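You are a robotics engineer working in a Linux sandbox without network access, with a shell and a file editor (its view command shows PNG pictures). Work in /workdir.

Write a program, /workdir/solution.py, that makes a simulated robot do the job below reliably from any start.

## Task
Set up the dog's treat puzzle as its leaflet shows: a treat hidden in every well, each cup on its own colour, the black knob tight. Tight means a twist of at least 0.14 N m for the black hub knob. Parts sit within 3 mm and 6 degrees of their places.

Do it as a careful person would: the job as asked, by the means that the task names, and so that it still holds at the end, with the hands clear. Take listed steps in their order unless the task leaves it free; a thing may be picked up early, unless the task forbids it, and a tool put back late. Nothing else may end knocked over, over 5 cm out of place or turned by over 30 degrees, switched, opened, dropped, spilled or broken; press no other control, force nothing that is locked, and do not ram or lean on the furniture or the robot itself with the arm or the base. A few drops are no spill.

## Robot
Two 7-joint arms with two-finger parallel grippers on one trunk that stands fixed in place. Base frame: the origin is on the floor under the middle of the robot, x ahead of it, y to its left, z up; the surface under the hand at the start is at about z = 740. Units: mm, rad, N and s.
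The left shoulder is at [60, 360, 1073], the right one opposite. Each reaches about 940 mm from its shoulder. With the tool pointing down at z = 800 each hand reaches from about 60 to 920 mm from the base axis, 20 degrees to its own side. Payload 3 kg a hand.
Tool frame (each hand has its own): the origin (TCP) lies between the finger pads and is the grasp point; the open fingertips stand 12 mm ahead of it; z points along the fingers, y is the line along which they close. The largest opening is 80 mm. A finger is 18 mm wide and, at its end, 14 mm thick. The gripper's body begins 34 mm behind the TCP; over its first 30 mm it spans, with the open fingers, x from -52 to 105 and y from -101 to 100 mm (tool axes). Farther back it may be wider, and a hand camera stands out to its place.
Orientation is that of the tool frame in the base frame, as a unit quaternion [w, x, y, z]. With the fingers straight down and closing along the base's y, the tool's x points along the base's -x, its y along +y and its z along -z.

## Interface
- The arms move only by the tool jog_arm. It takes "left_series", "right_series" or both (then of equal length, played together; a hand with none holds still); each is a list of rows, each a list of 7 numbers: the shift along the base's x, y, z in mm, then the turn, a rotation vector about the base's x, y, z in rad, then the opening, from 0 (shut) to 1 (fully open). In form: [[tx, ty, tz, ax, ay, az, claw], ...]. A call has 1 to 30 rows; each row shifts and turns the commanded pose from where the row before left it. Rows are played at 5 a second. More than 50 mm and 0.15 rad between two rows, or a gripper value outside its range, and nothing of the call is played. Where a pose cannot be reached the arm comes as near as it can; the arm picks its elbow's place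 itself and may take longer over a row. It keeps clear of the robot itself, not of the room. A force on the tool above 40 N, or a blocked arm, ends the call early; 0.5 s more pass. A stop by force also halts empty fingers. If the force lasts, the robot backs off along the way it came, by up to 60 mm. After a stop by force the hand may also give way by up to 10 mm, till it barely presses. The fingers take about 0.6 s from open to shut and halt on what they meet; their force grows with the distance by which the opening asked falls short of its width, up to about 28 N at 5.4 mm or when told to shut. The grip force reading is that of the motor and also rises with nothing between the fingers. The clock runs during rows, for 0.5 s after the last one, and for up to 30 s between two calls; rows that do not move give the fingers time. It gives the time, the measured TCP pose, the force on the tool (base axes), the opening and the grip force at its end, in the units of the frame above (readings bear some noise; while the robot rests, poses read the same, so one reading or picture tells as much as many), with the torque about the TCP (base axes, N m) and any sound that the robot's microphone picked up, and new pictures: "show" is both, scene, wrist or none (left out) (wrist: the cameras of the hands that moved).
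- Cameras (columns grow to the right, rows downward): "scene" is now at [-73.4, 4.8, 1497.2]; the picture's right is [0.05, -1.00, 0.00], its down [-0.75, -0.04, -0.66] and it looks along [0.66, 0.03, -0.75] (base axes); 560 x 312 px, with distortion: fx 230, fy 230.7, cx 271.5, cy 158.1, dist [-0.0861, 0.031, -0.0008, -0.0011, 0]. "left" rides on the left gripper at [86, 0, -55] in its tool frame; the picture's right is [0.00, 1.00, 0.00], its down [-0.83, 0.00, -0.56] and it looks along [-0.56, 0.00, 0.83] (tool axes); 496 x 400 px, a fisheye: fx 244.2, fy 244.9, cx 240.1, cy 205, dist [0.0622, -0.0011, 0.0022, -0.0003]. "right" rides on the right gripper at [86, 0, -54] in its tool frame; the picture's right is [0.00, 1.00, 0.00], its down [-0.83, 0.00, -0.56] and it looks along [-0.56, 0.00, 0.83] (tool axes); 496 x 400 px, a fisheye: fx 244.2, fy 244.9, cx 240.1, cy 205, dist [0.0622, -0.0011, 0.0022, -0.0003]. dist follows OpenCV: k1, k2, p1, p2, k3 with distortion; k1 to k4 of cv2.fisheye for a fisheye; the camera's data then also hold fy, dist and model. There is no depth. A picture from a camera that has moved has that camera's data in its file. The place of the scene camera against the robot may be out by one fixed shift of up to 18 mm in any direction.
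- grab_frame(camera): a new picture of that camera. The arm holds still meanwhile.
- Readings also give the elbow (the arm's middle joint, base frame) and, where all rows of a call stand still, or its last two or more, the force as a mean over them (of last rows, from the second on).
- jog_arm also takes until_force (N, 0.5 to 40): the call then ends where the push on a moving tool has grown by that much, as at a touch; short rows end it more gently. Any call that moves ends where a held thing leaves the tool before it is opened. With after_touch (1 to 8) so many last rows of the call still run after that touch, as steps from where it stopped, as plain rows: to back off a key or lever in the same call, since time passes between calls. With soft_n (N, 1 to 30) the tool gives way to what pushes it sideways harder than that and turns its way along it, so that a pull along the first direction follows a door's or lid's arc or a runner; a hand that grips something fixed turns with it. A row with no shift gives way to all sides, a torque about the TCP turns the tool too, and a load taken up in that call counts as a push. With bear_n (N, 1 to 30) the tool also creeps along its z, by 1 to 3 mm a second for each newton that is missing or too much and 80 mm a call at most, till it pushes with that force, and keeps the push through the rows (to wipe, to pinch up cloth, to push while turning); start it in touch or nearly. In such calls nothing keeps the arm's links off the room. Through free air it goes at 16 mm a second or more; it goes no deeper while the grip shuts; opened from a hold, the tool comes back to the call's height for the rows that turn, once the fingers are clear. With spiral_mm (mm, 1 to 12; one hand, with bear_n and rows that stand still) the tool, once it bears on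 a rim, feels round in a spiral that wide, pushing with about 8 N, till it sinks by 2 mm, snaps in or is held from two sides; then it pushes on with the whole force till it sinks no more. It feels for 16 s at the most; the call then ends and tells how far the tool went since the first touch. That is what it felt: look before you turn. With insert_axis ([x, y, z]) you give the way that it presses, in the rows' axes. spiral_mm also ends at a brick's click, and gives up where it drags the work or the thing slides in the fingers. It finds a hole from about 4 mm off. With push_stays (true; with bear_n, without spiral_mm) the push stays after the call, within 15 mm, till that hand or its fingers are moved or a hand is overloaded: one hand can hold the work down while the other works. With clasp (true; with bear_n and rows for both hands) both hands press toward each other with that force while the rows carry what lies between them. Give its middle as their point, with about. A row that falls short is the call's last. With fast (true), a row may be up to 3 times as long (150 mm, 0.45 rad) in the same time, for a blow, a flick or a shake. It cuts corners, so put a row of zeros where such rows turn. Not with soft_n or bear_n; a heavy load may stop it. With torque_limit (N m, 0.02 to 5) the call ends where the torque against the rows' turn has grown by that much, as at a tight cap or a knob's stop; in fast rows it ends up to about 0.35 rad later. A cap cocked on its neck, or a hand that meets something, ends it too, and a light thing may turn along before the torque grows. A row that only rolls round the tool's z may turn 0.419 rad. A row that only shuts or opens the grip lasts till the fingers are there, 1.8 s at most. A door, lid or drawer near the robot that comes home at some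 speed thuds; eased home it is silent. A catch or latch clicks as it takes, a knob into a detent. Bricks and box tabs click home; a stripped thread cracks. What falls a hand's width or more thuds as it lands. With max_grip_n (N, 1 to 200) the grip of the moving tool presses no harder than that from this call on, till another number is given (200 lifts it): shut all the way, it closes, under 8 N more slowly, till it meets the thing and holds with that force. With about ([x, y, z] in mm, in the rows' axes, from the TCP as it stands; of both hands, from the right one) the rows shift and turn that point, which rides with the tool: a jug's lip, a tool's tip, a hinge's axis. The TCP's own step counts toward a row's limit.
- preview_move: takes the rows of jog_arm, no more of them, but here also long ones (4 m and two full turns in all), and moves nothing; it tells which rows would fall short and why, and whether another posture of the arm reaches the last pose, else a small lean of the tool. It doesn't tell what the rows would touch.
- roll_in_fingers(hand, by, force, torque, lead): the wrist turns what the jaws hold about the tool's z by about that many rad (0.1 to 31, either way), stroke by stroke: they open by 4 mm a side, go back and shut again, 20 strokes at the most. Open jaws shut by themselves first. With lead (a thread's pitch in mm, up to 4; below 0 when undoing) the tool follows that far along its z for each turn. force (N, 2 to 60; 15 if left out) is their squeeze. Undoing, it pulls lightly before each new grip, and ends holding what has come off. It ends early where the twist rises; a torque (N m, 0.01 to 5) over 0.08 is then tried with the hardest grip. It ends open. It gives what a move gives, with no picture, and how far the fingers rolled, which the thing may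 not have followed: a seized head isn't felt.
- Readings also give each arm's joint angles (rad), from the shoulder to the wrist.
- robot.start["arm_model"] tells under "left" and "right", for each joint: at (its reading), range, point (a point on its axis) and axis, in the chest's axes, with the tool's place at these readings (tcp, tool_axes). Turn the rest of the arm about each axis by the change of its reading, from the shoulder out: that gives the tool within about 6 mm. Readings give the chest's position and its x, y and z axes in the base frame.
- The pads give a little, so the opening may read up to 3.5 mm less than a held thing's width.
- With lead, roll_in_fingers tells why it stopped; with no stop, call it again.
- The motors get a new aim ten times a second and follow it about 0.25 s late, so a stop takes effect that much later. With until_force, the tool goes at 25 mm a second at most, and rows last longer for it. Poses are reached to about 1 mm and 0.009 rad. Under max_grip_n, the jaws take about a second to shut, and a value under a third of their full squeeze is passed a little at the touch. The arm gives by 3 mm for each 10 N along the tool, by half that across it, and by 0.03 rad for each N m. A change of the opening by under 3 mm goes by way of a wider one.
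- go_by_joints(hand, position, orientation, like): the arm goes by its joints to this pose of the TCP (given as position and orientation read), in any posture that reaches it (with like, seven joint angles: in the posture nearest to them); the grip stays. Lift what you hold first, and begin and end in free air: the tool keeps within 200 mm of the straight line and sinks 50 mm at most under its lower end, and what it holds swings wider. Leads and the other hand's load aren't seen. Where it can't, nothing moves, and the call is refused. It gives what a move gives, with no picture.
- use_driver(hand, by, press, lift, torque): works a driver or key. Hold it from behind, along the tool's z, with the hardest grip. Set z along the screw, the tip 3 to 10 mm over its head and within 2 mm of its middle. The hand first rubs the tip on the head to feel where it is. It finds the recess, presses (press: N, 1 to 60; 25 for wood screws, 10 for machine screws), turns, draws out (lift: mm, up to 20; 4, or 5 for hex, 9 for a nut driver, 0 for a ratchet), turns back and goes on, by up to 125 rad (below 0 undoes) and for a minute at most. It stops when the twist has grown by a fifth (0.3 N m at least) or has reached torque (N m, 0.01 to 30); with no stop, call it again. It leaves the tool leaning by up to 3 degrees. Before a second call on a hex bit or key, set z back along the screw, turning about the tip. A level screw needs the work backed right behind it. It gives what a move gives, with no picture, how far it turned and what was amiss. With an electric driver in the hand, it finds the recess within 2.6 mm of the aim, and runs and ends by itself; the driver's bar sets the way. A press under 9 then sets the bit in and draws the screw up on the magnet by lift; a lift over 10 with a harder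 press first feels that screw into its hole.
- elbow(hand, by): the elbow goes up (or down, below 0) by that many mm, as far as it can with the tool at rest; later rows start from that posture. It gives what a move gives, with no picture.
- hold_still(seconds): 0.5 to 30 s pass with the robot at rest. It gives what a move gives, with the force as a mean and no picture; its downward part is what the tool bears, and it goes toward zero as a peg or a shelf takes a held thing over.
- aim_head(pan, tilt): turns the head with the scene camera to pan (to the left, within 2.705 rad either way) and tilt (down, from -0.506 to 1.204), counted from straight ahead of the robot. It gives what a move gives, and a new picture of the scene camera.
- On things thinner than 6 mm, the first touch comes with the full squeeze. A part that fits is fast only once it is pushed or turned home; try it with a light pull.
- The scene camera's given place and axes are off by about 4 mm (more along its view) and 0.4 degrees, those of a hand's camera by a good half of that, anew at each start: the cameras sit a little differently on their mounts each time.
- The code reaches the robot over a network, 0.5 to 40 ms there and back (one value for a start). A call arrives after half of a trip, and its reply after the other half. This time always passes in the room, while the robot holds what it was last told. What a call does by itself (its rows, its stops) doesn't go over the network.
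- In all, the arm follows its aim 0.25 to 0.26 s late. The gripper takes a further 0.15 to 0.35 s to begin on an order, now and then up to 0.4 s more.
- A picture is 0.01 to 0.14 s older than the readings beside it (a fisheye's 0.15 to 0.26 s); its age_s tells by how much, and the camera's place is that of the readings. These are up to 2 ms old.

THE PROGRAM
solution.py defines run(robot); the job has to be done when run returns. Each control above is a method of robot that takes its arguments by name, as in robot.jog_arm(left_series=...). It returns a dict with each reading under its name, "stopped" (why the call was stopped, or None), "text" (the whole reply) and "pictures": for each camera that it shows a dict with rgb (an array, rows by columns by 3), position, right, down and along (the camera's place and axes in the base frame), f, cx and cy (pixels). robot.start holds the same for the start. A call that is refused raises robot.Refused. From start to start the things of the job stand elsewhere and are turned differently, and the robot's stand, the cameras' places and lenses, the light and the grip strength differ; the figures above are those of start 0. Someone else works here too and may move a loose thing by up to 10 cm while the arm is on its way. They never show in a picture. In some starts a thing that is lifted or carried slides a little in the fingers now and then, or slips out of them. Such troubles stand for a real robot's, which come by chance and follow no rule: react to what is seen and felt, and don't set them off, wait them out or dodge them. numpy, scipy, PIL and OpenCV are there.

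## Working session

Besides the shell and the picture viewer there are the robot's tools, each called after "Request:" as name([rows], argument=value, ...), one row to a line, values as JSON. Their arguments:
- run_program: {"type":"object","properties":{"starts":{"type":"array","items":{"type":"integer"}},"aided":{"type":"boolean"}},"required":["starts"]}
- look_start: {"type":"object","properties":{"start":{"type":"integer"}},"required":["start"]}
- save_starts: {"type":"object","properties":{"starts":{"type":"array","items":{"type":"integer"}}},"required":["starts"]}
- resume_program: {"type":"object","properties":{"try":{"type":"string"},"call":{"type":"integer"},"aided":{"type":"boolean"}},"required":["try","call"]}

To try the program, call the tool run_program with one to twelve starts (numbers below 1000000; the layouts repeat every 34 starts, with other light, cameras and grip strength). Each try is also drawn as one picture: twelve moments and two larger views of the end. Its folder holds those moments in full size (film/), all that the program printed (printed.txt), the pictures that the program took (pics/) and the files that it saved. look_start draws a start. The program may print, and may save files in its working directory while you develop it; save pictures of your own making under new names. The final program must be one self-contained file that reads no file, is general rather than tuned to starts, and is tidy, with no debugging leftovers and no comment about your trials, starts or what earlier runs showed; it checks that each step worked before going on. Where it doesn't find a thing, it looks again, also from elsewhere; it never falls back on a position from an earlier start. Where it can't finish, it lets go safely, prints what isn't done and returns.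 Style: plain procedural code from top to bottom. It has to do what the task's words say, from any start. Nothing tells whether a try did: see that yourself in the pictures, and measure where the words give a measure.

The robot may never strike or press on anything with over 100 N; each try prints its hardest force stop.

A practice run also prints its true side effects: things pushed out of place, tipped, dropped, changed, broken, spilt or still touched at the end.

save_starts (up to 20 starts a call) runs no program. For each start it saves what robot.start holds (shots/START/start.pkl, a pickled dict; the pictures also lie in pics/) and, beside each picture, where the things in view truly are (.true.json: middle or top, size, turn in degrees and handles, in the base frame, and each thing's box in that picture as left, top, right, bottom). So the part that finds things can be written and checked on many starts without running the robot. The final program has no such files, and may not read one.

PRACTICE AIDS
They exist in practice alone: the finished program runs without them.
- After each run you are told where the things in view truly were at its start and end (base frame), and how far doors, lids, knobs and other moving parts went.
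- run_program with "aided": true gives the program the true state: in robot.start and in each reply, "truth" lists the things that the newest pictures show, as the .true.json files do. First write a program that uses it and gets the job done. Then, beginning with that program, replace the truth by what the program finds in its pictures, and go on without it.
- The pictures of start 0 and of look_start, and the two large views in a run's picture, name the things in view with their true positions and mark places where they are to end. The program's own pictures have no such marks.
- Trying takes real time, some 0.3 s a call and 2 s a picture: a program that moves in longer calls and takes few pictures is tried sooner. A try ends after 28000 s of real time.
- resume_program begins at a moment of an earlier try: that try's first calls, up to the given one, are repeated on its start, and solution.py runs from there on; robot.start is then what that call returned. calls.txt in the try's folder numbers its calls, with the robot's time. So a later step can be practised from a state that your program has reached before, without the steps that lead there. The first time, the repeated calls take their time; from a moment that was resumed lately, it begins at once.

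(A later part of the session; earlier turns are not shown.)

View /workdir/view/a.png

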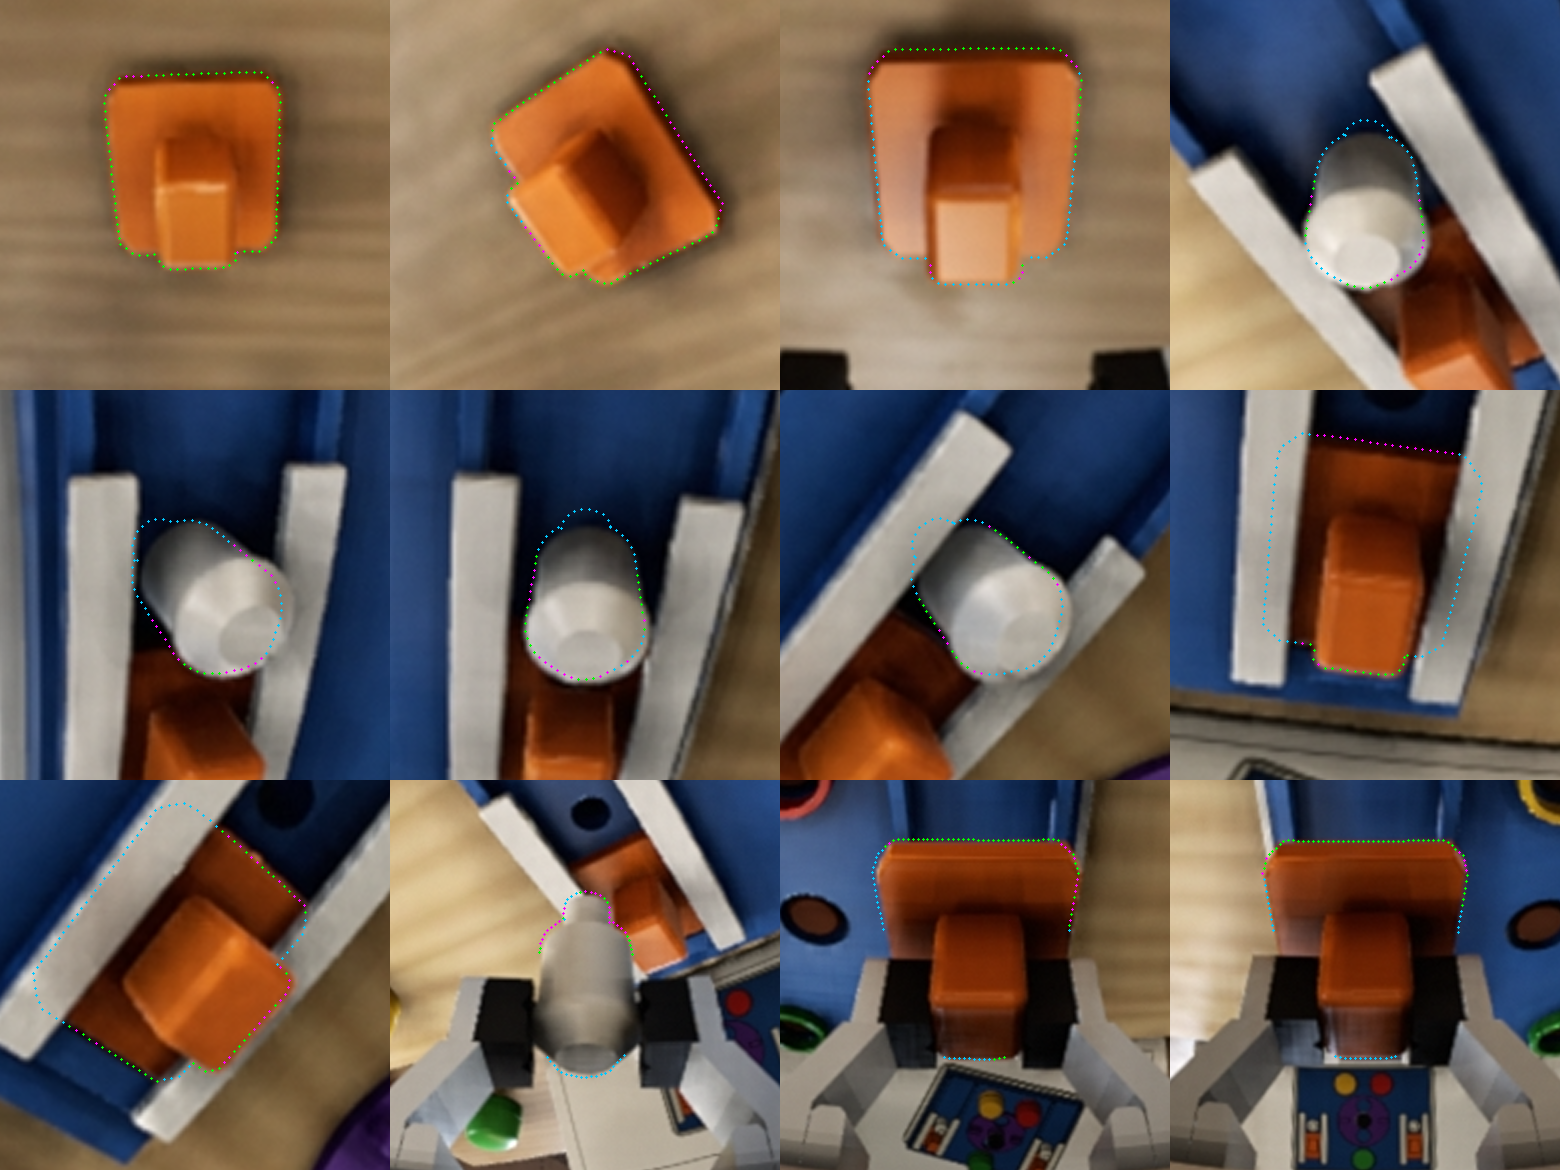

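```bash
cd /workdir; ls; wc -l src/*.py; cat src/a_shapes.py src/b_motion.py
```

```text
camlib.py
col1.py
data
devlib.py
fit0.py
lay.py
m1.py
old
pics
rl.py
runs
shots
solution.py
src
start0
t1.py
t10.py
t11.py
t12.py
t13.py
t14.py
t2.py
t3.py
t4.py
t5.py
t6.py
t7.py
t8.py
t9.py
truthlib.py
view
  207 src/a_shapes.py
  135 src/b_motion.py
   71 src/c_camera.py
  183 src/d_fit.py
  139 src/e_find.py
  180 src/f_survey.py
  178 src/g_plan.py
  154 src/h_handle.py
  112 src/i_steps.py
   85 src/z_dev.py
 1444 total
"""Set up the dog's treat puzzle as its leaflet shows.

The program finds the puzzle's base, calibrates both hand cameras on it and surveys the table. It then
takes the leaflet's steps in order: treats, covers, pegs, wheel, knob, cups. Each part is measured by
fitting its outline to close pictures, gripped where the hand has room, set in by touch and looked at again.

Lengths are in mm, angles in rad. A pose is a pair (position, rotation matrix) in the robot's frame.
"""
from functools import lru_cache

import cv2
import numpy as np
from numpy.linalg import norm
from scipy.spatial.transform import Rotation

S = {}  # what is known: the robot, its last reading, the base's pose, the parts


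class Stuck(Exception):
    """A step can't be done."""


# ---------------------------------------------------------------- poses

X, Y, Z = np.eye(3)
DOWN = np.diag([-1.0, 1.0, -1.0])
DEG = np.pi / 180


def turn(vector):
    return cv2.Rodrigues(np.asarray(vector, float))[0]


def turn_vector(R):
    return Rotation.from_matrix(R).as_rotvec()


def wrap(angle, period=2 * np.pi):
    return (angle + period / 2) % period - period / 2


def to_world(pose, points):
    return np.asarray(points, float) @ pose[1].T + pose[0]


def to_local(pose, points):
    return (np.asarray(points, float) - pose[0]) @ pose[1]


def compose(outer, inner):
    return to_world(outer, inner[0]), outer[1] @ inner[1]


def inverse(pose):
    return -pose[0] @ pose[1], pose[1].T


def shifted(pose, shift):
    return pose[0] + shift, pose[1]


def lean_and_yaw(R):
    """Split a rotation into a turn about the vertical and the lean (a rotation vector) that follows it."""
    axis = np.array([-R[1, 2], R[0, 2], 0])
    lean = (axis / norm(axis) if norm(axis) > 1e-9 else X) * np.arctan2(norm(axis), R[2, 2])
    flat = turn(-lean) @ R
    return lean, np.arctan2(flat[1, 0], flat[0, 0])


def tilt_of(pose):
    return np.arccos(np.clip(pose[1][2, 2], -1, 1))


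# ---------------------------------------------------------------- shapes
# A shape is a list of convex pieces; a piece is its corner points and whether it is round.

def lathe(profile, x=0.0, y=0.0):
    a = np.arange(32) * np.pi / 16
    return np.concatenate([np.c_[x + r * np.cos(a), y + r * np.sin(a), np.full(32, z)] for r, z in profile]), True


def block(xs, ys, zs):
    return np.array([[x, y, z] for x in xs for y in ys for z in zs], float), False


def plate(profile, cut):
    return np.array([[sx * a, sy * b, z] for x, y, z in profile for sx in (1, -1) for sy in (1, -1)
                     for a, b in ((x, y - cut), (x - cut, y))], float), False


# The parts, each about its middle and standing as it is to end.
CUP = [lathe([(22, -17), (22, -8), (20, 11.6), (13.5, 16.6)])]
SHAPE = {
    'treat': [lathe([(10, -8), (11, -6.5), (11, 5.0), (9.5, 7.4)])],
    'cover': [plate([(24.8, 20.8, -15), (24.8, 20.8, -9.3)], 4),
              plate([(11.7, 8.8, -9), (11.7, 8.8, 13.2), (9.7, 6.8, 14.7)], 2)],
    'peg': [lathe([(5.8, -22), (5.8, -8)]), lathe([(10.6, -8), (11.3, 14.7), (6, 22)])],
    'wheel': [lathe([(49, -10), (49, -4)]), lathe([(13.7, -4), (13.7, 10)]),
              block((-4, 4), (29, 46), (-4, 7)), block((-4, 4), (-46, -29), (-4, 7))],
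    'knob': [lathe([(15, -8.5), (15, 2.6), (11.6, 7.6)])],
    'green': CUP, 'yellow': CUP, 'red': CUP}
COUNT = dict(treat=7, cover=2, peg=2, wheel=1, knob=1, green=1, yellow=1, red=1)
HEIGHT = dict(treat=16, cover=30, peg=44, wheel=20, knob=17, green=34, yellow=34, red=34)
WIDTH = dict(treat=22, cover=18, peg=23, wheel=28, knob=30, green=43, yellow=43, red=43)  # where it is gripped

# The base, from the middle of its deck; x points to the green ring.
BOARD_Z, TABLE_Z, TRACK_Y = -26, -35, 95
RING_AT = dict(green=(75, 0), yellow=(-69.6, -34), red=(-69.6, 34))
OPEN_WELLS = [(50, TRACK_Y), (50, -TRACK_Y), (0, 29), (0, -29)]
WELLS = OPEN_WELLS + list(RING_AT.values())
PEG_HOLES = [(12, TRACK_Y), (12, -TRACK_Y)]
RINGS = [lathe([(17.5, 0), (17.5, 7)], *at) for at in RING_AT.values()]
RAILS = [block((-12, 85), (y + 15 * s, y + 27 * s), (8, 11)) for y in (TRACK_Y, -TRACK_Y) for s in (1, -1)]
WALLS = [block((-100, 85), (y + 22 * s, y + 27 * s), (0, 8)) for y in (TRACK_Y, -TRACK_Y) for s in (1, -1)]
POST = lathe([(5, 0), (5, 21), (4, 33)])
BODY = block((-103, 103), (-128, 128), (BOARD_Z, 0))
TUNNELS = [block((-12, 85), (y - 27, y + 27), (0, 11)) for y in (TRACK_Y, -TRACK_Y)]  # no room for fingers in there

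# What stands round the base, from where the base is first seen.
TABLE = block((-455, 310), (-430, 430), (-200, TABLE_Z))
BOARD = block((-196.5, 136.5), (-400, 400), (TABLE_Z, BOARD_Z))
HOLDERS = [lathe([(11, BOARD_Z), (11, BOARD_Z + 14)], -30, y) for y in (-215, -285)]
SIDE_WALL = block((-500, 500), (460, 600), (-100, 600))
LEAFLET = block((0, 315), (-211, 211), (-250, 0))
LEAFLET_POSE = np.array([148.0, 0, TABLE_Z]), turn(-54 * DEG * Y)

# The robot.
HANDS = ('left', 'right')
SIDE = dict(left=1, right=-1)
CAMERA = np.array([86.0, 0, -55])


def grid(xs, ys, zs):
    return np.stack(np.meshgrid(xs, ys, zs), -1).reshape(-1, 3)


@lru_cache
def finger_points(opening):
    rows = ((12, 14), (6, 14), (0, 15), (-8, 17), (-16, 22), (-25, 26), (-34, 28))
    one = np.concatenate([grid(np.linspace(-9, 9, 4), opening / 2 + np.linspace(0, t, 4), [z]) for z, t in rows])
    return np.concatenate([one, one * [1, -1, 1]])


@lru_cache
def hand_points(opening):
    """Points on the fingers, the gripper's body, the box and the camera on it, and the wrist, in the tool frame."""
    span = np.linspace(-101, 101, 21)
    return np.concatenate([
        finger_points(opening), grid([-20, -7, 7, 20], span, [-34]), grid([-25, 25], span, [-55, -78, -100]),
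        grid([-52, -41, -30], [-21, -7, 7, 21], [-40, -61, -82]), grid([45, 60], [0], [-66]),
        np.array([91, 0, -62]) + grid([-11, 0, 11], [-13, 0, 13], [-9, 9]) @ turn(-34 * DEG * Y).T,
        lathe([(50, -110), (58, -150), (62, -200)])[0][::3]])


def corners_of(kind, pose):
    return to_world(pose, np.concatenate([piece[0] for piece in SHAPE[kind]]))


def solids_of(parts):
    return [(part['pose'], piece) for part in parts for piece in SHAPE[part['kind']]]


def leaflet():
    return [(compose(S['bench'], LEAFLET_POSE), LEAFLET)]


def ground():
    """What a part can rest on, as solids: pairs of a pose and a piece."""
    return ([(S['bench'], piece) for piece in [TABLE, BOARD] + HOLDERS]
            + [(S['base'], piece) for piece in [BODY, POST] + RINGS + WALLS + TUNNELS])


def obstacles():
    return boxed(ground() + leaflet() + [(S['bench'], SIDE_WALL)] + solids_of(S['parts']))


def boxed(solids):
    """The boxes and cylinders round solids, as arrays: middles, axes, half sizes, which are round."""
    low, high = (np.array([limit(piece[0], 0) for _, piece in solids]) for limit in (np.min, np.max))
    return (np.array([to_world(pose, middle) for (pose, _), middle in zip(solids, (low + high) / 2)]),
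            np.array([pose[1] for pose, _ in solids]), (high - low) / 2, np.array([piece[1] for _, piece in solids]))


def distances(points, middles, axes, halves, round_ones):
    """The signed distance from each box or cylinder to each point."""
    offset = np.abs((points - middles[:, None]) @ axes)
    offset[round_ones, :, :2] = np.hypot(offset[round_ones, :, :1], offset[round_ones, :, 1:2]) * [1, 0]
    x, y, z = np.moveaxis(offset - halves[:, None], 2, 0)
    outside = np.sqrt(np.maximum(x, 0) ** 2 + np.maximum(y, 0) ** 2 + np.maximum(z, 0) ** 2)
    return outside + np.minimum(np.maximum(np.maximum(x, y), z), 0)


def gap(points, boxes):
    """The least gap between a cloud of points and boxes, or 50 if there is more room than that."""
    middle = points.mean(0)
    near = distances(middle[None], *boxes)[:, 0] < norm(points - middle, axis=1).max() + 50
    return distances(points, *[array[near] for array in boxes]).min(initial=50)


def floor_at(points):
    """The height of the deck, the board or the table under points."""
    height = S['bench'][0][2] + TABLE_Z
    for pose, piece in ((S['bench'], BOARD), (S['base'], BODY)):
        low, high = piece[0].min(0), piece[0].max(0)
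        at = to_local(pose, points)[..., :2]
        height = np.where(np.all((at > low[:2]) & (at < high[:2]), axis=-1), pose[0][2] + high[2], height)
    return height


# ---------------------------------------------------------------- moving the arms

WRIST_RANGE = 142 * DEG


def tool(hand):
    w, x, y, z = S['reading'][hand + '_orientation']
    return np.array(S['reading'][hand + '_position'], float), Rotation.from_quat([x, y, z, w]).as_matrix()


def shoulder(hand):
    return np.array([60.0, 360 * SIDE[hand], 1073])


def bearing(hand, point):
    away = point - shoulder(hand)
    return np.arctan2(away[1], away[0])


def middle_yaw(hand, point):
    """The tool's yaw with the last joint in the middle of its range."""
    return bearing(hand, point) - SIDE[hand] * 45 * DEG


def wrist_turn(hand, pose):
    return wrap(lean_and_yaw(pose[1] @ DOWN)[1] - middle_yaw(hand, pose[0]))


def spare_reach(hand, pose):
    """How much farther the arm could stretch at this pose."""
    along = pose[1][:, 2]
    away = pose[0] - 207 * along - shoulder(hand)
    return 718 - np.hypot(norm(away - (away @ along) * along) - 88, away @ along)


def between(hand, start, end, step, turn_step=0.14):
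    """Poses from start (left out) to end; the wrist turns the way that stays inside its range."""
    leans = [lean_and_yaw(pose[1] @ DOWN)[0] for pose in (start, end)]
    yaws = [middle_yaw(hand, pose[0]) + wrist_turn(hand, pose) for pose in (start, end)]
    angle = np.hypot(norm(leans[1] - leans[0]), yaws[1] - yaws[0]) + 0.3 * norm(leans[1] - leans[0])
    count = int(np.ceil(max(norm(end[0] - start[0]) / step, angle / turn_step, 1)))
    return [(start[0] + (end[0] - start[0]) * t,
             turn(leans[0] + (leans[1] - leans[0]) * t) @ turn(Z * (yaws[0] + (yaws[1] - yaws[0]) * t)) @ DOWN)
            for t in np.arange(1, count + 1) / count]


def path_through(hand, poses, step, turn_step=0.14):
    path = [tool(hand)]
    for pose in poses:
        path += between(hand, path[-1], pose, step, turn_step)
    return path


def rows_of(hand, path):
    return [[float(v) for v in (*(b[0] - a[0]), *turn_vector(b[1] @ a[1].T), S['opening'][hand] / 80)]
            for a, b in zip(path, path[1:])]


def play(hand, path, rest=0, **options):
    """Play a path, then some rows at rest. Returns whether it ran to its end."""
    rows = rows_of(hand, path + path[-1:] * rest)
    for first in range(0, len(rows), 30):
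        S['reading'] = S['robot'].jog_arm(**{hand + '_series': rows[first:first + 30]}, **options)
        if S['reading']['stopped']:
            return False
    return True


def move(hand, pose, step=40, **options):
    return play(hand, path_through(hand, [pose], step), **options)


def nudge(hand, shift, step=40, **options):
    return move(hand, shifted(tool(hand), shift), step, **options)


def set_opening(hand, opening):
    """Open or shut the fingers; returns their width."""
    S['opening'][hand] = opening
    play(hand, [tool(hand)], rest=1)
    return S['reading'][hand + '_grip_width']


def can_follow(hand, poses):
    """Whether the arm can go through these poses from where it is."""
    rows = rows_of(hand, path_through(hand, poses, 250, 0.7))
    try:
        return 'fall short' not in S['robot'].preview_move(**{hand + '_series': rows})['text']
    except S['robot'].Refused:
        return False


def moving_points(hand):
    """The hand and what it holds, in the tool frame."""
    points = [hand_points(max(S['opening'][hand], S['reading'][hand + '_grip_width']))]
    if S['held'][hand]:
        points.append(corners_of(*S['held'][hand]))
    return np.concatenate(points)


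def raised(pose, points, over_deck):
    """The pose, lifted if need be till all the points are that high over the deck."""
    return shifted(pose, Z * max(0, S['base'][0][2] + over_deck - to_world(pose, points)[:, 2].min()))


def route(hand, end):
    """Poses that lead up, across above all the parts, round the leaflet if need be, and down."""
    start, points = tool(hand), moving_points(hand)
    for limit in (np.inf, 100, 40, -20):
        corners = [shifted(pose, -X * max(0, pose[0][0] - S['bench'][0][0] - limit)) for pose in (start, end)]
        across = corners[:1] + between(hand, *corners, 60, 0.4)
        across = [raised(pose, points, 47) for pose in across]
        if all(gap(to_world(pose, points), boxed(leaflet())) > 15 for pose in across[1:-1]):
            break
    poses = [raised(start, points, 47)] + across + [raised(end, points, 47), end]
    return [b for a, b in zip([start] + poses, poses) if norm(b[0] - a[0]) + 100 * norm(b[1] - a[1]) > 0.01]


def travel(hand, end, opening=None):
    """Go to a pose through free air, with the other arm out of the way. Returns whether the tool got there."""
    other = HANDS[hand == 'left']
    if S['working'] == other:
        park(other)
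    S['working'] = hand
    if opening is not None:
        S['opening'][hand] = opening
    play(hand, path_through(hand, route(hand, end), 31 if S['held'][hand] else 48), rest=3)
    return norm(tool(hand)[0] - end[0]) < 8 and norm(turn_vector(tool(hand)[1] @ end[1].T)) < 0.08


def park(hand):
    travel(hand, (np.array([300.0, 330 * SIDE[hand], 1020]), DOWN))
    S['working'] = None
```

```bash
cd /workdir; cat src/c_camera.py src/d_fit.py src/e_find.py
```

```text
# ---------------------------------------------------------------- cameras

def project(picture, points):
    """The pixels at which a hand camera sees points."""
    q = to_local(picture['pose'], points)
    r = np.hypot(q[..., 0], q[..., 1]) + 1e-9
    angle = np.arctan2(r, q[..., 2])
    scale = angle * np.polyval([*picture['dist'][::-1], 1], angle ** 2) / r
    return q[..., :2] * scale[..., None] * [picture['f'], picture['fy']] + [picture['cx'], picture['cy']]


def rays(picture, pixels):
    """The directions in which a hand camera sees pixels."""
    q = (np.asarray(pixels, float) - [picture['cx'], picture['cy']]) / [picture['f'], picture['fy']]
    r = angle = norm(q, axis=-1, keepdims=True) + 1e-9
    for _ in range(6):
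        angle = r / np.polyval([*picture['dist'][::-1], 1], angle ** 2)
    return np.concatenate([q / r * np.sin(angle), np.cos(angle)], -1) @ picture['pose'][1].T


def given_pose(picture):
    u, _, vt = np.linalg.svd(np.array([picture['right'], picture['down'], picture['along']], float).T)
    return np.array(picture['position'], float), u @ vt


def look(hand):
    """Take a picture with a hand's camera."""
    picture = dict(S['robot'].grab_frame(camera=hand)['pictures'][hand])
    picture.update(hand=hand, tool=tool(hand), opening=S['reading'][hand + '_grip_width'])
    picture['pose'] = compose(given_pose(picture), S['mount'][hand])
    return prepare(picture)


def look_from(hand, pose):
    """Take a picture from a pose, drawn in to where the arm reaches; None if there is no room for the hand."""
    pose = shifted(pose, turn(Z * bearing(hand, pose[0])) @ X * min(0, spare_reach(hand, pose) - 12))
    if gap(to_world(pose, hand_points(60)), obstacles()) < 22 or not can_follow(hand, route(hand, pose)):
        return None
    travel(hand, pose, 60)
    return look(hand)


def view_pose(hand, target, span, wrist, lean, aim):
    """The tool pose that shows a target from span away, in the direction aim of the tool frame."""
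    outward = turn(Z * bearing(hand, target)) @ X
    R = turn(np.cross(outward, Z) * lean) @ turn(Z * (middle_yaw(hand, target) + wrist)) @ DOWN
    return target - R @ (CAMERA + span * np.array(aim) / norm(aim)), R


def look_at(hand, target, earlier=(), span=170):
    """Take a picture of a point from above, from another side than in the earlier pictures."""
    here, boxes, options = tool(hand), obstacles(), []
    for lean in (0, 0.35, 0.7):
        for wrist in np.arange(-135, 136, 22.5) * DEG:
            for aim in ((-0.7, 0, 1), (-0.15, 0, 1), (-0.45, 0.55, 1), (-0.45, -0.55, 1)):
                for farther in (0, 60, 130):
                    pose = view_pose(hand, target, span + farther, wrist, lean, aim)
                    sight = (to_world(pose, CAMERA) - target) / (span + farther)
                    alike = max([sight @ (p['pose'][0] - target) / norm(p['pose'][0] - target) for p in earlier] + [0])
                    cost = (abs(wrist - wrist_turn(hand, here)) + 2 * lean + farther / 25
                            + 12 * max(0, np.arccos(sight[2]) - 0.65) + 12 * max(0, 0.7 - np.arccos(min(alike, 1))))
                    if spare_reach(hand, pose) > 12 and abs(wrist_turn(hand, pose)) < WRIST_RANGE:
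                        options.append((cost, pose))
    for _, pose in sorted(options, key=lambda option: option[0])[:150]:
        sight_line = np.linspace(to_world(pose, CAMERA), target, 14)[:-3]
        picture = gap(sight_line, boxes) > 12 and look_from(hand, pose)
        if picture:
            return picture
    return None


# ---------------------------------------------------------------- colours and outlines

# Limits of log(red / green), log(blue / green) and log brightness, each against the wood's.
COLOUR = dict(treat=((0.24, 0.85), (-0.5, 0.45), (-9, -0.2)), cover=((0.24, 9), (-9, -0.35), (-9, 9)),
              peg=((-0.4, 0.08), (0.16, 0.6), (-0.45, 9)), wheel=((0.0, 9), (0.6, 9), (-9, 9)),
              knob=((-0.45, 0.3), (-0.4, 0.62), (-9, -0.45)), green=((-9, -0.35), (-9, 0.2), (-9, 9)),
              yellow=((-0.35, 0.33), (-9, -0.3), (-9, 9)), red=((0.62, 9), (-0.5, 0.6), (-1.5, 9)))


def pixel_grid(picture, step=1):
    rows, columns = picture['rgb'].shape[:2]
    return np.stack(np.meshgrid(np.arange(0, columns, step), np.arange(0, rows, step)), -1)


def hit(picture, pixels, height):
    """Where the rays of pixels meet a level plane (far away if they don't)."""
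    ray, eye = rays(picture, pixels), picture['pose'][0]
    return eye + ray * ((height - eye[2]) / np.minimum(ray[..., 2], -1e-3))[..., None]


def silhouette(picture, solids, margin=0):
    """The pixels that solids cover."""
    mask = np.zeros(picture['rgb'].shape[:2], np.uint8)
    for pose, piece in solids:
        if np.all(to_local(picture['pose'], to_world(pose, piece[0]))[:, 2] > -100):
            pixels = rim(picture, pose, piece[0], 4)[1]
            cv2.fillPoly(mask, [np.round(pixels).astype(np.int32)], 1)
    return cv2.dilate(mask, np.ones((2 * margin + 1, 2 * margin + 1))) > 0


def prepare(picture):
    """Note which pixels are not hidden by the hand, and their colours against the wood."""
    pixels = pixel_grid(picture)
    middle = (pixels - [picture['cx'], picture['cy']]) / picture['f']
    fingers = [(picture['tool'], block((-10, 10), (s * picture['opening'] / 2, s * (picture['opening'] / 2 + t)), zs))
               for s in (1, -1) for t, zs in ((17, (12, -12)), (28, (-12, -40)))]
    picture['free'] = (norm(middle, axis=-1) < 1.15) & (middle[..., 1] < 0.7 - 0.17 * middle[..., 0] ** 2)
    picture['free'] &= ~silhouette(picture, fingers, 3)
    logs = np.log(cv2.GaussianBlur(picture['rgb'].astype(np.float32), (0, 0), 0.7) + 6)
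    ratios = np.stack([logs[..., 0] - logs[..., 1], logs[..., 2] - logs[..., 1], logs.max(2)], -1)
    at = to_local(S['bench'], hit(picture, pixels[::4, ::4], S['bench'][0][2] + BOARD_Z))
    wood = picture['free'][::4, ::4] & (np.abs(at[..., 0] + 150) < 290) & (np.abs(at[..., 1]) < 400)
    wood &= np.abs(ratios[::4, ::4, 1] + 0.45) < 0.35
    if wood.sum() > 300:
        S['wood'][picture['hand']] = np.median(ratios[::4, ::4][wood], 0)
    picture['colour'] = ratios - S['wood'][picture['hand']]
    picture['light'] = (picture['rgb'].astype(np.float32) / 255) ** 2.2
    picture['cues'] = {'rail': picture['light'][..., 0], 'hole': -picture['light'][..., 2]}
    return picture


def cue(picture, kind):
    """An image that is high on things of this kind: from 0 to 1 for the parts."""
    if kind not in picture['cues']:
        low, high = np.array(COLOUR[kind], np.float32).T
        margin = np.minimum(picture['colour'] - low, high - picture['colour']) / np.float32([0.2, 0.2, 0.5])
        if kind == 'knob':  # shadows on wood are dark too, but less blue
            margin[..., 2] = np.minimum(margin[..., 2], (2 * picture['colour'][..., 1] - picture['colour'][..., 2] - 1.4) / 0.6)
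        picture['cues'][kind] = np.clip(margin.min(2) + 0.5, 0, 1)
    return picture['cues'][kind]


def rim(picture, pose, corners, spacing):
    """Points along the outline of a convex piece, with their pixels and outward normals."""
    sight = to_world(pose, corners) - picture['pose'][0]
    ahead = sight.mean(0) / norm(sight.mean(0))
    across = np.cross(ahead, picture['pose'][1][:, 1])
    flat = np.c_[sight @ across, sight @ np.cross(ahead, across)] / np.maximum(sight @ ahead, 1)[:, None]
    loop = corners[cv2.convexHull(1000 * flat.astype(np.float32), returnPoints=False)[:, 0]]
    loop = np.vstack([loop, loop[:1]])
    lengths = np.r_[0, np.cumsum(norm(np.diff(project(picture, to_world(pose, loop)), axis=0), axis=1))]
    steps = np.linspace(0, lengths[-1], max(8, int(lengths[-1] / spacing)), endpoint=False)
    points = np.stack([np.interp(steps, lengths, loop[:, k]) for k in range(3)], 1)
    pixels = project(picture, to_world(pose, points))
    normals = (np.roll(pixels, -1, 0) - np.roll(pixels, 1, 0)) @ [[0, -1], [1, 0]]
    normals *= np.sign(np.sum(normals * (pixels - pixels.mean(0)))) / (norm(normals, axis=1, keepdims=True) + 1e-9)
    return points, pixels, normals


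def outline(picture, pose, shape, hidden=None):
    """The points of a shape's outline that are in plain view, with their pixels and outward normals."""
    rims = [rim(picture, pose, piece[0], 2.5) for piece in shape]
    found = []
    for points, pixels, normals in rims:
        at = np.round(pixels + 1.5 * normals).astype(int)
        keep = np.all((at > 3) & (at < np.array(picture['free'].shape[::-1]) - 4), axis=1)
        for mask in [picture['free']] + ([] if hidden is None else [~hidden]):
            keep[keep] = mask[at[keep, 1], at[keep, 0]]
        for _, other, _ in rims:
            if other is not pixels:
                near = keep & np.all((at > other.min(0)) & (at < other.max(0)), axis=1)
                loop = other.astype(np.float32)
                keep[near] = [cv2.pointPolygonTest(loop, (int(u), int(v)), False) < 0 for u, v in at[near]]
        found.append((points[keep], pixels[keep], normals[keep]))
    return [np.concatenate(column) for column in zip(*found)]


def slopes(image, pixels, normals, offsets):
    """How fast an image falls outward, at these offsets along each normal."""
    at = (pixels[:, None] + normals[:, None] * np.r_[offsets[0] - 1, offsets[0] - 0.5, offsets, offsets[-1] + 0.5,
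                                                     offsets[-1] + 1][:, None]).astype(np.float32)
    line = cv2.remap(image, at, None, cv2.INTER_LINEAR, borderMode=cv2.BORDER_REPLICATE)
    return (line[:, :-4] + line[:, 1:-3] - line[:, 3:-1] - line[:, 4:]) / 3


def peaks(strength, offsets, reach):
    """The offset of the peak in each row, near ones preferred, and its height."""
    rows = np.arange(len(strength))
    best = np.argmax((strength * np.exp(-0.5 * (offsets / reach) ** 2))[:, 2:-2], 1) + 2
    best += np.argmax(np.stack([strength[rows, best + k] for k in (-1, 0, 1)]), 0) - 1
    before, top, after = (strength[rows, best + k] for k in (-1, 0, 1))
    return offsets[best] + 0.25 * np.clip((after - before) / (2 * top - before - after + 1e-9), -2, 2), top


def edges(picture, kind, pixels, normals, reach):
    """How far out along each normal the edge of a thing lies, and how clear it is (0 to 1)."""
    offsets = np.arange(-reach - 1, reach + 1.1, 0.5)
    found, top = peaks(slopes(cue(picture, kind), pixels, normals, offsets), offsets, reach)
    if kind not in COLOUR:
        return found, np.clip(top / (0.3 * np.percentile(top, 75) + 0.002), 0, 1)
    if reach <= 3:
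        near = np.arange(-2.5, 2.6, 0.5)
        change = norm(slopes(picture['light'] ** 0.7, pixels + normals * found[:, None], normals, near), axis=2)
        found = found + peaks(change, near, 1.5)[0]
    return found, np.clip(top / 0.12 - 0.25, 0, 1)


def fit(pictures, features, start, spread, reaches, axes=np.eye(3), mount_spread=None):
    """Move a thing from the pose start till its outlines lie on the pictures' edges.

    features lists (kind of cue, shape, 1 or -1 for a gap in the thing). spread tells how far the thing may be from start, along and about
    the axes. With mount_spread the camera's mounting is fitted as well.
    Returns the pose, for each picture the share of the outline that fits, and the mounting's correction.
    """
    spread = np.r_[spread, 0.4, [] if mount_spread is None else mount_spread]
    x = np.zeros(len(spread))

    def state(x):
        pose = start[0] + axes @ x[:3], turn(axes @ x[3:6]) @ start[1]
        if mount_spread is None:
            return pose, pictures, None
        mount = x[7:10], turn(x[10:])
        return pose, [dict(picture, pose=compose(picture['pose'], mount)) for picture in pictures], mount

    def misses(x):
        pose, views, _ = state(x)
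        return np.concatenate([np.sum((project(views[k], to_world(pose, points)) - edge) * normals, 1) + x[6]
                               for k, points, edge, normals, _ in seen])

    for reach in reaches:
        pose, views, _ = state(x)
        seen = []
        for k, view in enumerate(views):
            for kind, shape, sign in features:
                points, pixels, normals = outline(view, pose, shape, view.get('hidden'))
                normals = normals * sign
                if len(points):
                    offset, clear = edges(view, kind, pixels, normals, reach)
                    seen.append((k, points, pixels + normals * offset[:, None], normals, clear))
        if not seen:
            return start, np.zeros(len(pictures)), None
        clear = np.concatenate([entry[4] for entry in seen])
        miss = misses(x)
        slope = np.stack([misses(x + step) - miss for step in np.diag(spread * 1e-3)], 1) * 1e3
        change = np.zeros(len(x))
        for _ in range(3):
            weight = 0.3 * clear / (1 + ((miss + slope @ change) / max(0.6, reach / 3)) ** 2)
            change = -np.linalg.solve(slope.T @ (slope * weight[:, None]) + np.eye(len(x)),
                                      slope.T @ (weight * miss) + x / spread)
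        x = x + change * spread
    good = clear * np.exp(-0.5 * (misses(x) / 1.2) ** 2)
    which = np.concatenate([np.full(len(entry[1]), entry[0]) for entry in seen])
    pose, _, mount = state(x)
    return pose, np.array([good[which == k].sum() / max(np.sum(which == k), 12) for k in range(len(pictures))]), mount


BASE_MARKS = [
    ('rail', [block((-12, 85), (y + 15 * s, y + 27 * s), [10.7]) for y in (TRACK_Y, -TRACK_Y) for s in (1, -1)], 1),
    ('hole', RINGS + [lathe([(14.5, 0)], *at) for at in OPEN_WELLS] + [lathe([(6.8, 0)], *at) for at in PEG_HOLES], 1)]
MARKS = {kind: [(kind, shape, 1)] for kind, shape in SHAPE.items()}
MARKS['wheel'].append(('wheel', [lathe([(12.3, -7)], x) for x in (29, -29)], -1))


# ---------------------------------------------------------------- finding the parts

AREA = dict(treat=(130, 1800), cover=(900, 9000), peg=(170, 2800), wheel=(3000, 22000), knob=(250, 2800),
            green=(600, 6000), yellow=(600, 6000), red=(600, 6000))  # of a part's patch in a picture, in mm2
ORIENTED = 'cover', 'wheel'
FIXED = 1e-4


def in_view(picture, point, radius):
    """Whether a ball lies wholly in the free part of a picture."""
    ring = point + radius * grid([-0.7, 0.7], [-0.7, 0.7], [0]) @ picture['pose'][1].T
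    at = np.round(project(picture, np.vstack([ring, point]))).astype(int)
    inside = np.all(at >= 0) and np.all(at < picture['free'].shape[::-1])
    return bool(inside and picture['free'][at[:, 1], at[:, 0]].all())


def spots(picture, kind):
    """The rough places of the patches in a picture that may be loose parts of this kind."""
    alike = solids_of([part for part in S['parts'] if part['set'] and part['kind'] == kind])
    alike += [(leaflet()[0][0], block((0, 315), (-211, 211), [0]))]
    if kind == 'peg':
        alike += [(S['base'], piece) for piece in RAILS + [POST]]
    if kind == 'knob':
        alike += [(S['base'], lathe([(13, 0)], *at)) for at in WELLS]
    mask = ((cue(picture, kind) > 0.5) & picture['free'] & ~silhouette(picture, alike, 2)).astype(np.uint8)
    mask = cv2.morphologyEx(cv2.morphologyEx(mask, cv2.MORPH_CLOSE, np.ones((3, 3))), cv2.MORPH_OPEN, np.ones((4, 4)))
    _, _, stats, middles = cv2.connectedComponentsWithStats(mask)
    found = []
    for area, middle in zip(stats[1:, 4], middles[1:]):
        for level in (0, BOARD_Z, TABLE_Z):
            point = hit(picture, middle, S['bench'][0][2] + level + HEIGHT[kind] / 2)
            if floor_at(point) > S['bench'][0][2] + level - 4:
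                break
        area = area * (norm(point - picture['pose'][0]) / picture['f']) ** 2
        on_table = gap(point[None] - 100 * Z, boxed([(S['bench'], TABLE)])) < 12
        if on_table and AREA[kind][0] < area < AREA[kind][1]:
            found.append(point)
    return found


def attitudes(kind):
    """Ways in which a part may stand, and ways in which it may lean or lie."""
    standing = [turn(Z * yaw * DEG) for yaw in ((0, 45, 90, 135) if kind in ORIENTED else (0,))]
    tilts = dict(treat=(45, 90), peg=(88,), wheel=(180,), cover=(110, 180)).get(kind, (35, 90, 180))
    fallen = [turn(Z * way * np.pi / 3) @ turn(Y * tilt * DEG) for tilt in tilts
              for way in range(3 if tilt == 180 or (kind, tilt) == ('treat', 90) else 6)]
    return standing, fallen


def stand(kind, pictures, point, R):
    """Fit a part that stands upright on whatever is under it."""
    spin = 0.5 if kind in ORIENTED else FIXED
    for reaches in ((9, 6, 4), (3, 2, 2)):
        point = np.array([*point[:2], floor_at(point) + HEIGHT[kind] / 2])
        (point, R), shares, _ = fit(pictures, MARKS[kind], (point, R), [10, 10, 0.5, FIXED, FIXED, spin], reaches)
    return (point, R), shares


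def doubt(kind, pose):
    """How unlikely it is that a part rests like this."""
    points, tilt = corners_of(kind, pose), tilt_of(pose) / DEG
    level = np.ptp(floor_at(pose[0] + 1.2 * (points - pose[0]))) == 0
    leaning = abs(wrap(tilt, 90)) > 9
    return (0.03 + 0.02 * max(0, abs(gap(points, boxed(ground()))) - 1.5) + 0.1 * (level and leaning)
            + 0.07 * (tilt < 7) + 0.08 * (tilt > 120 and kind != 'treat'))


def tidied(kind, pose):
    """A round part's pose with its y level; a treat with its top up or, if it lies, away from the board."""
    if kind in ORIENTED:
        return pose
    up = pose[1][:, 2]
    if kind == 'treat':
        up = up * np.sign(up[2] if abs(up[2]) > 0.25 else up @ X * (pose[0] - S['bench'][0]) @ X + 1e-9)
    way = np.arctan2(up[1], up[0]) if up[2] < 0.999 else 0
    return pose[0], turn(Z * way) @ turn(Y * np.arccos(np.clip(up[2], -1, 1)))


def measure(kind, pictures, point):
    """The pose of a part near a point, and for each picture the share of its outline that fits."""
    standing, fallen = attitudes(kind)
    pose, shares = max((stand(kind, pictures, point, R) for R in standing), key=lambda found: found[1].mean())
    if shares.mean() < (0.9 if len(pictures) > 1 else 0.7):
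        def merit(found):
            return found[1].mean() - doubt(kind, found[0])

        free = [10, 10, 10 if len(pictures) > 1 else 3] + [0.4] * 3
        starts = [pose] + [(point, R) for R in standing + fallen]
        tries = sorted((fit(pictures, MARKS[kind], start, free, (9, 6, 4, 3)) for start in starts), key=merit)
        best = max((fit(pictures, MARKS[kind], found[0], free, (3, 2, 2)) for found in tries[-3:]), key=merit)
        if merit(best) > shares.mean():
            pose, shares = best[:2]
    return tidied(kind, pose), shares


def filled(kind, pictures, pose):
    """The share of a part's patch in the pictures that has the part's colour."""
    patches = [silhouette(picture, [(pose, piece) for piece in SHAPE[kind]]) & picture['free'] for picture in pictures]
    return np.mean([cue(p, kind)[patch].sum() / max(patch.sum(), 1) for p, patch in zip(pictures, patches)])


def crossing(pictures, points):
    """The point nearest to the lines from each picture's camera through its point."""
    A, b = 0.01 * np.eye(3), 0.01 * np.mean(points, 0)
    for picture, point in zip(pictures, points):
        ray = (point - picture['pose'][0]) / norm(point - picture['pose'][0])
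        across = np.eye(3) - np.outer(ray, ray)
        A, b = A + across, b + across @ point
    return np.linalg.solve(A, b)


def find_parts(pictures, middle, radius, kinds):
    """The loose parts that the pictures show within radius of middle, the best fitting first."""
    found = []
    for kind in kinds:
        seen = [(k, point) for k, picture in enumerate(pictures) for point in spots(picture, kind)
                if norm((point - middle)[:2]) < radius and in_view(picture, point, WIDTH[kind] / 2)]
        while seen:
            group = {}
            for k, point in sorted(seen, key=lambda entry: norm(entry[1] - seen[0][1])):
                if k not in group and norm(point - seen[0][1]) < 8 + 0.7 * WIDTH[kind]:
                    group[k] = point
            seen = [(k, point) for k, point in seen if group.get(k) is not point]
            point = crossing([pictures[k] for k in group], list(group.values()))
            views = [picture for k, picture in enumerate(pictures) if k in group or in_view(picture, point, WIDTH[kind])]
            views = sorted(views, key=lambda picture: norm(picture['pose'][0] - point))[:3]
            pose, shares = measure(kind, views, point)
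            afloat, fill = gap(corners_of(kind, pose), boxed(ground())), filled(kind, views, pose)
            if shares.mean() > 0.45 and fill > 0.45 and afloat > -9:
                found.append(dict(kind=kind, pose=shifted(pose, -Z * afloat * (abs(afloat) < 4)), set=False,
                                  score=shares.mean() + fill + 0.1 * min(len(views), 2),
                                  sure=len(views) > 1 and shares.min() > 0.45))
    parts = []
    for part in sorted(found, key=lambda part: -part['score']):
        if gap(part['pose'][0][None], boxed(solids_of(parts) + leaflet())) > 5:
            parts.append(part)
    return parts
```

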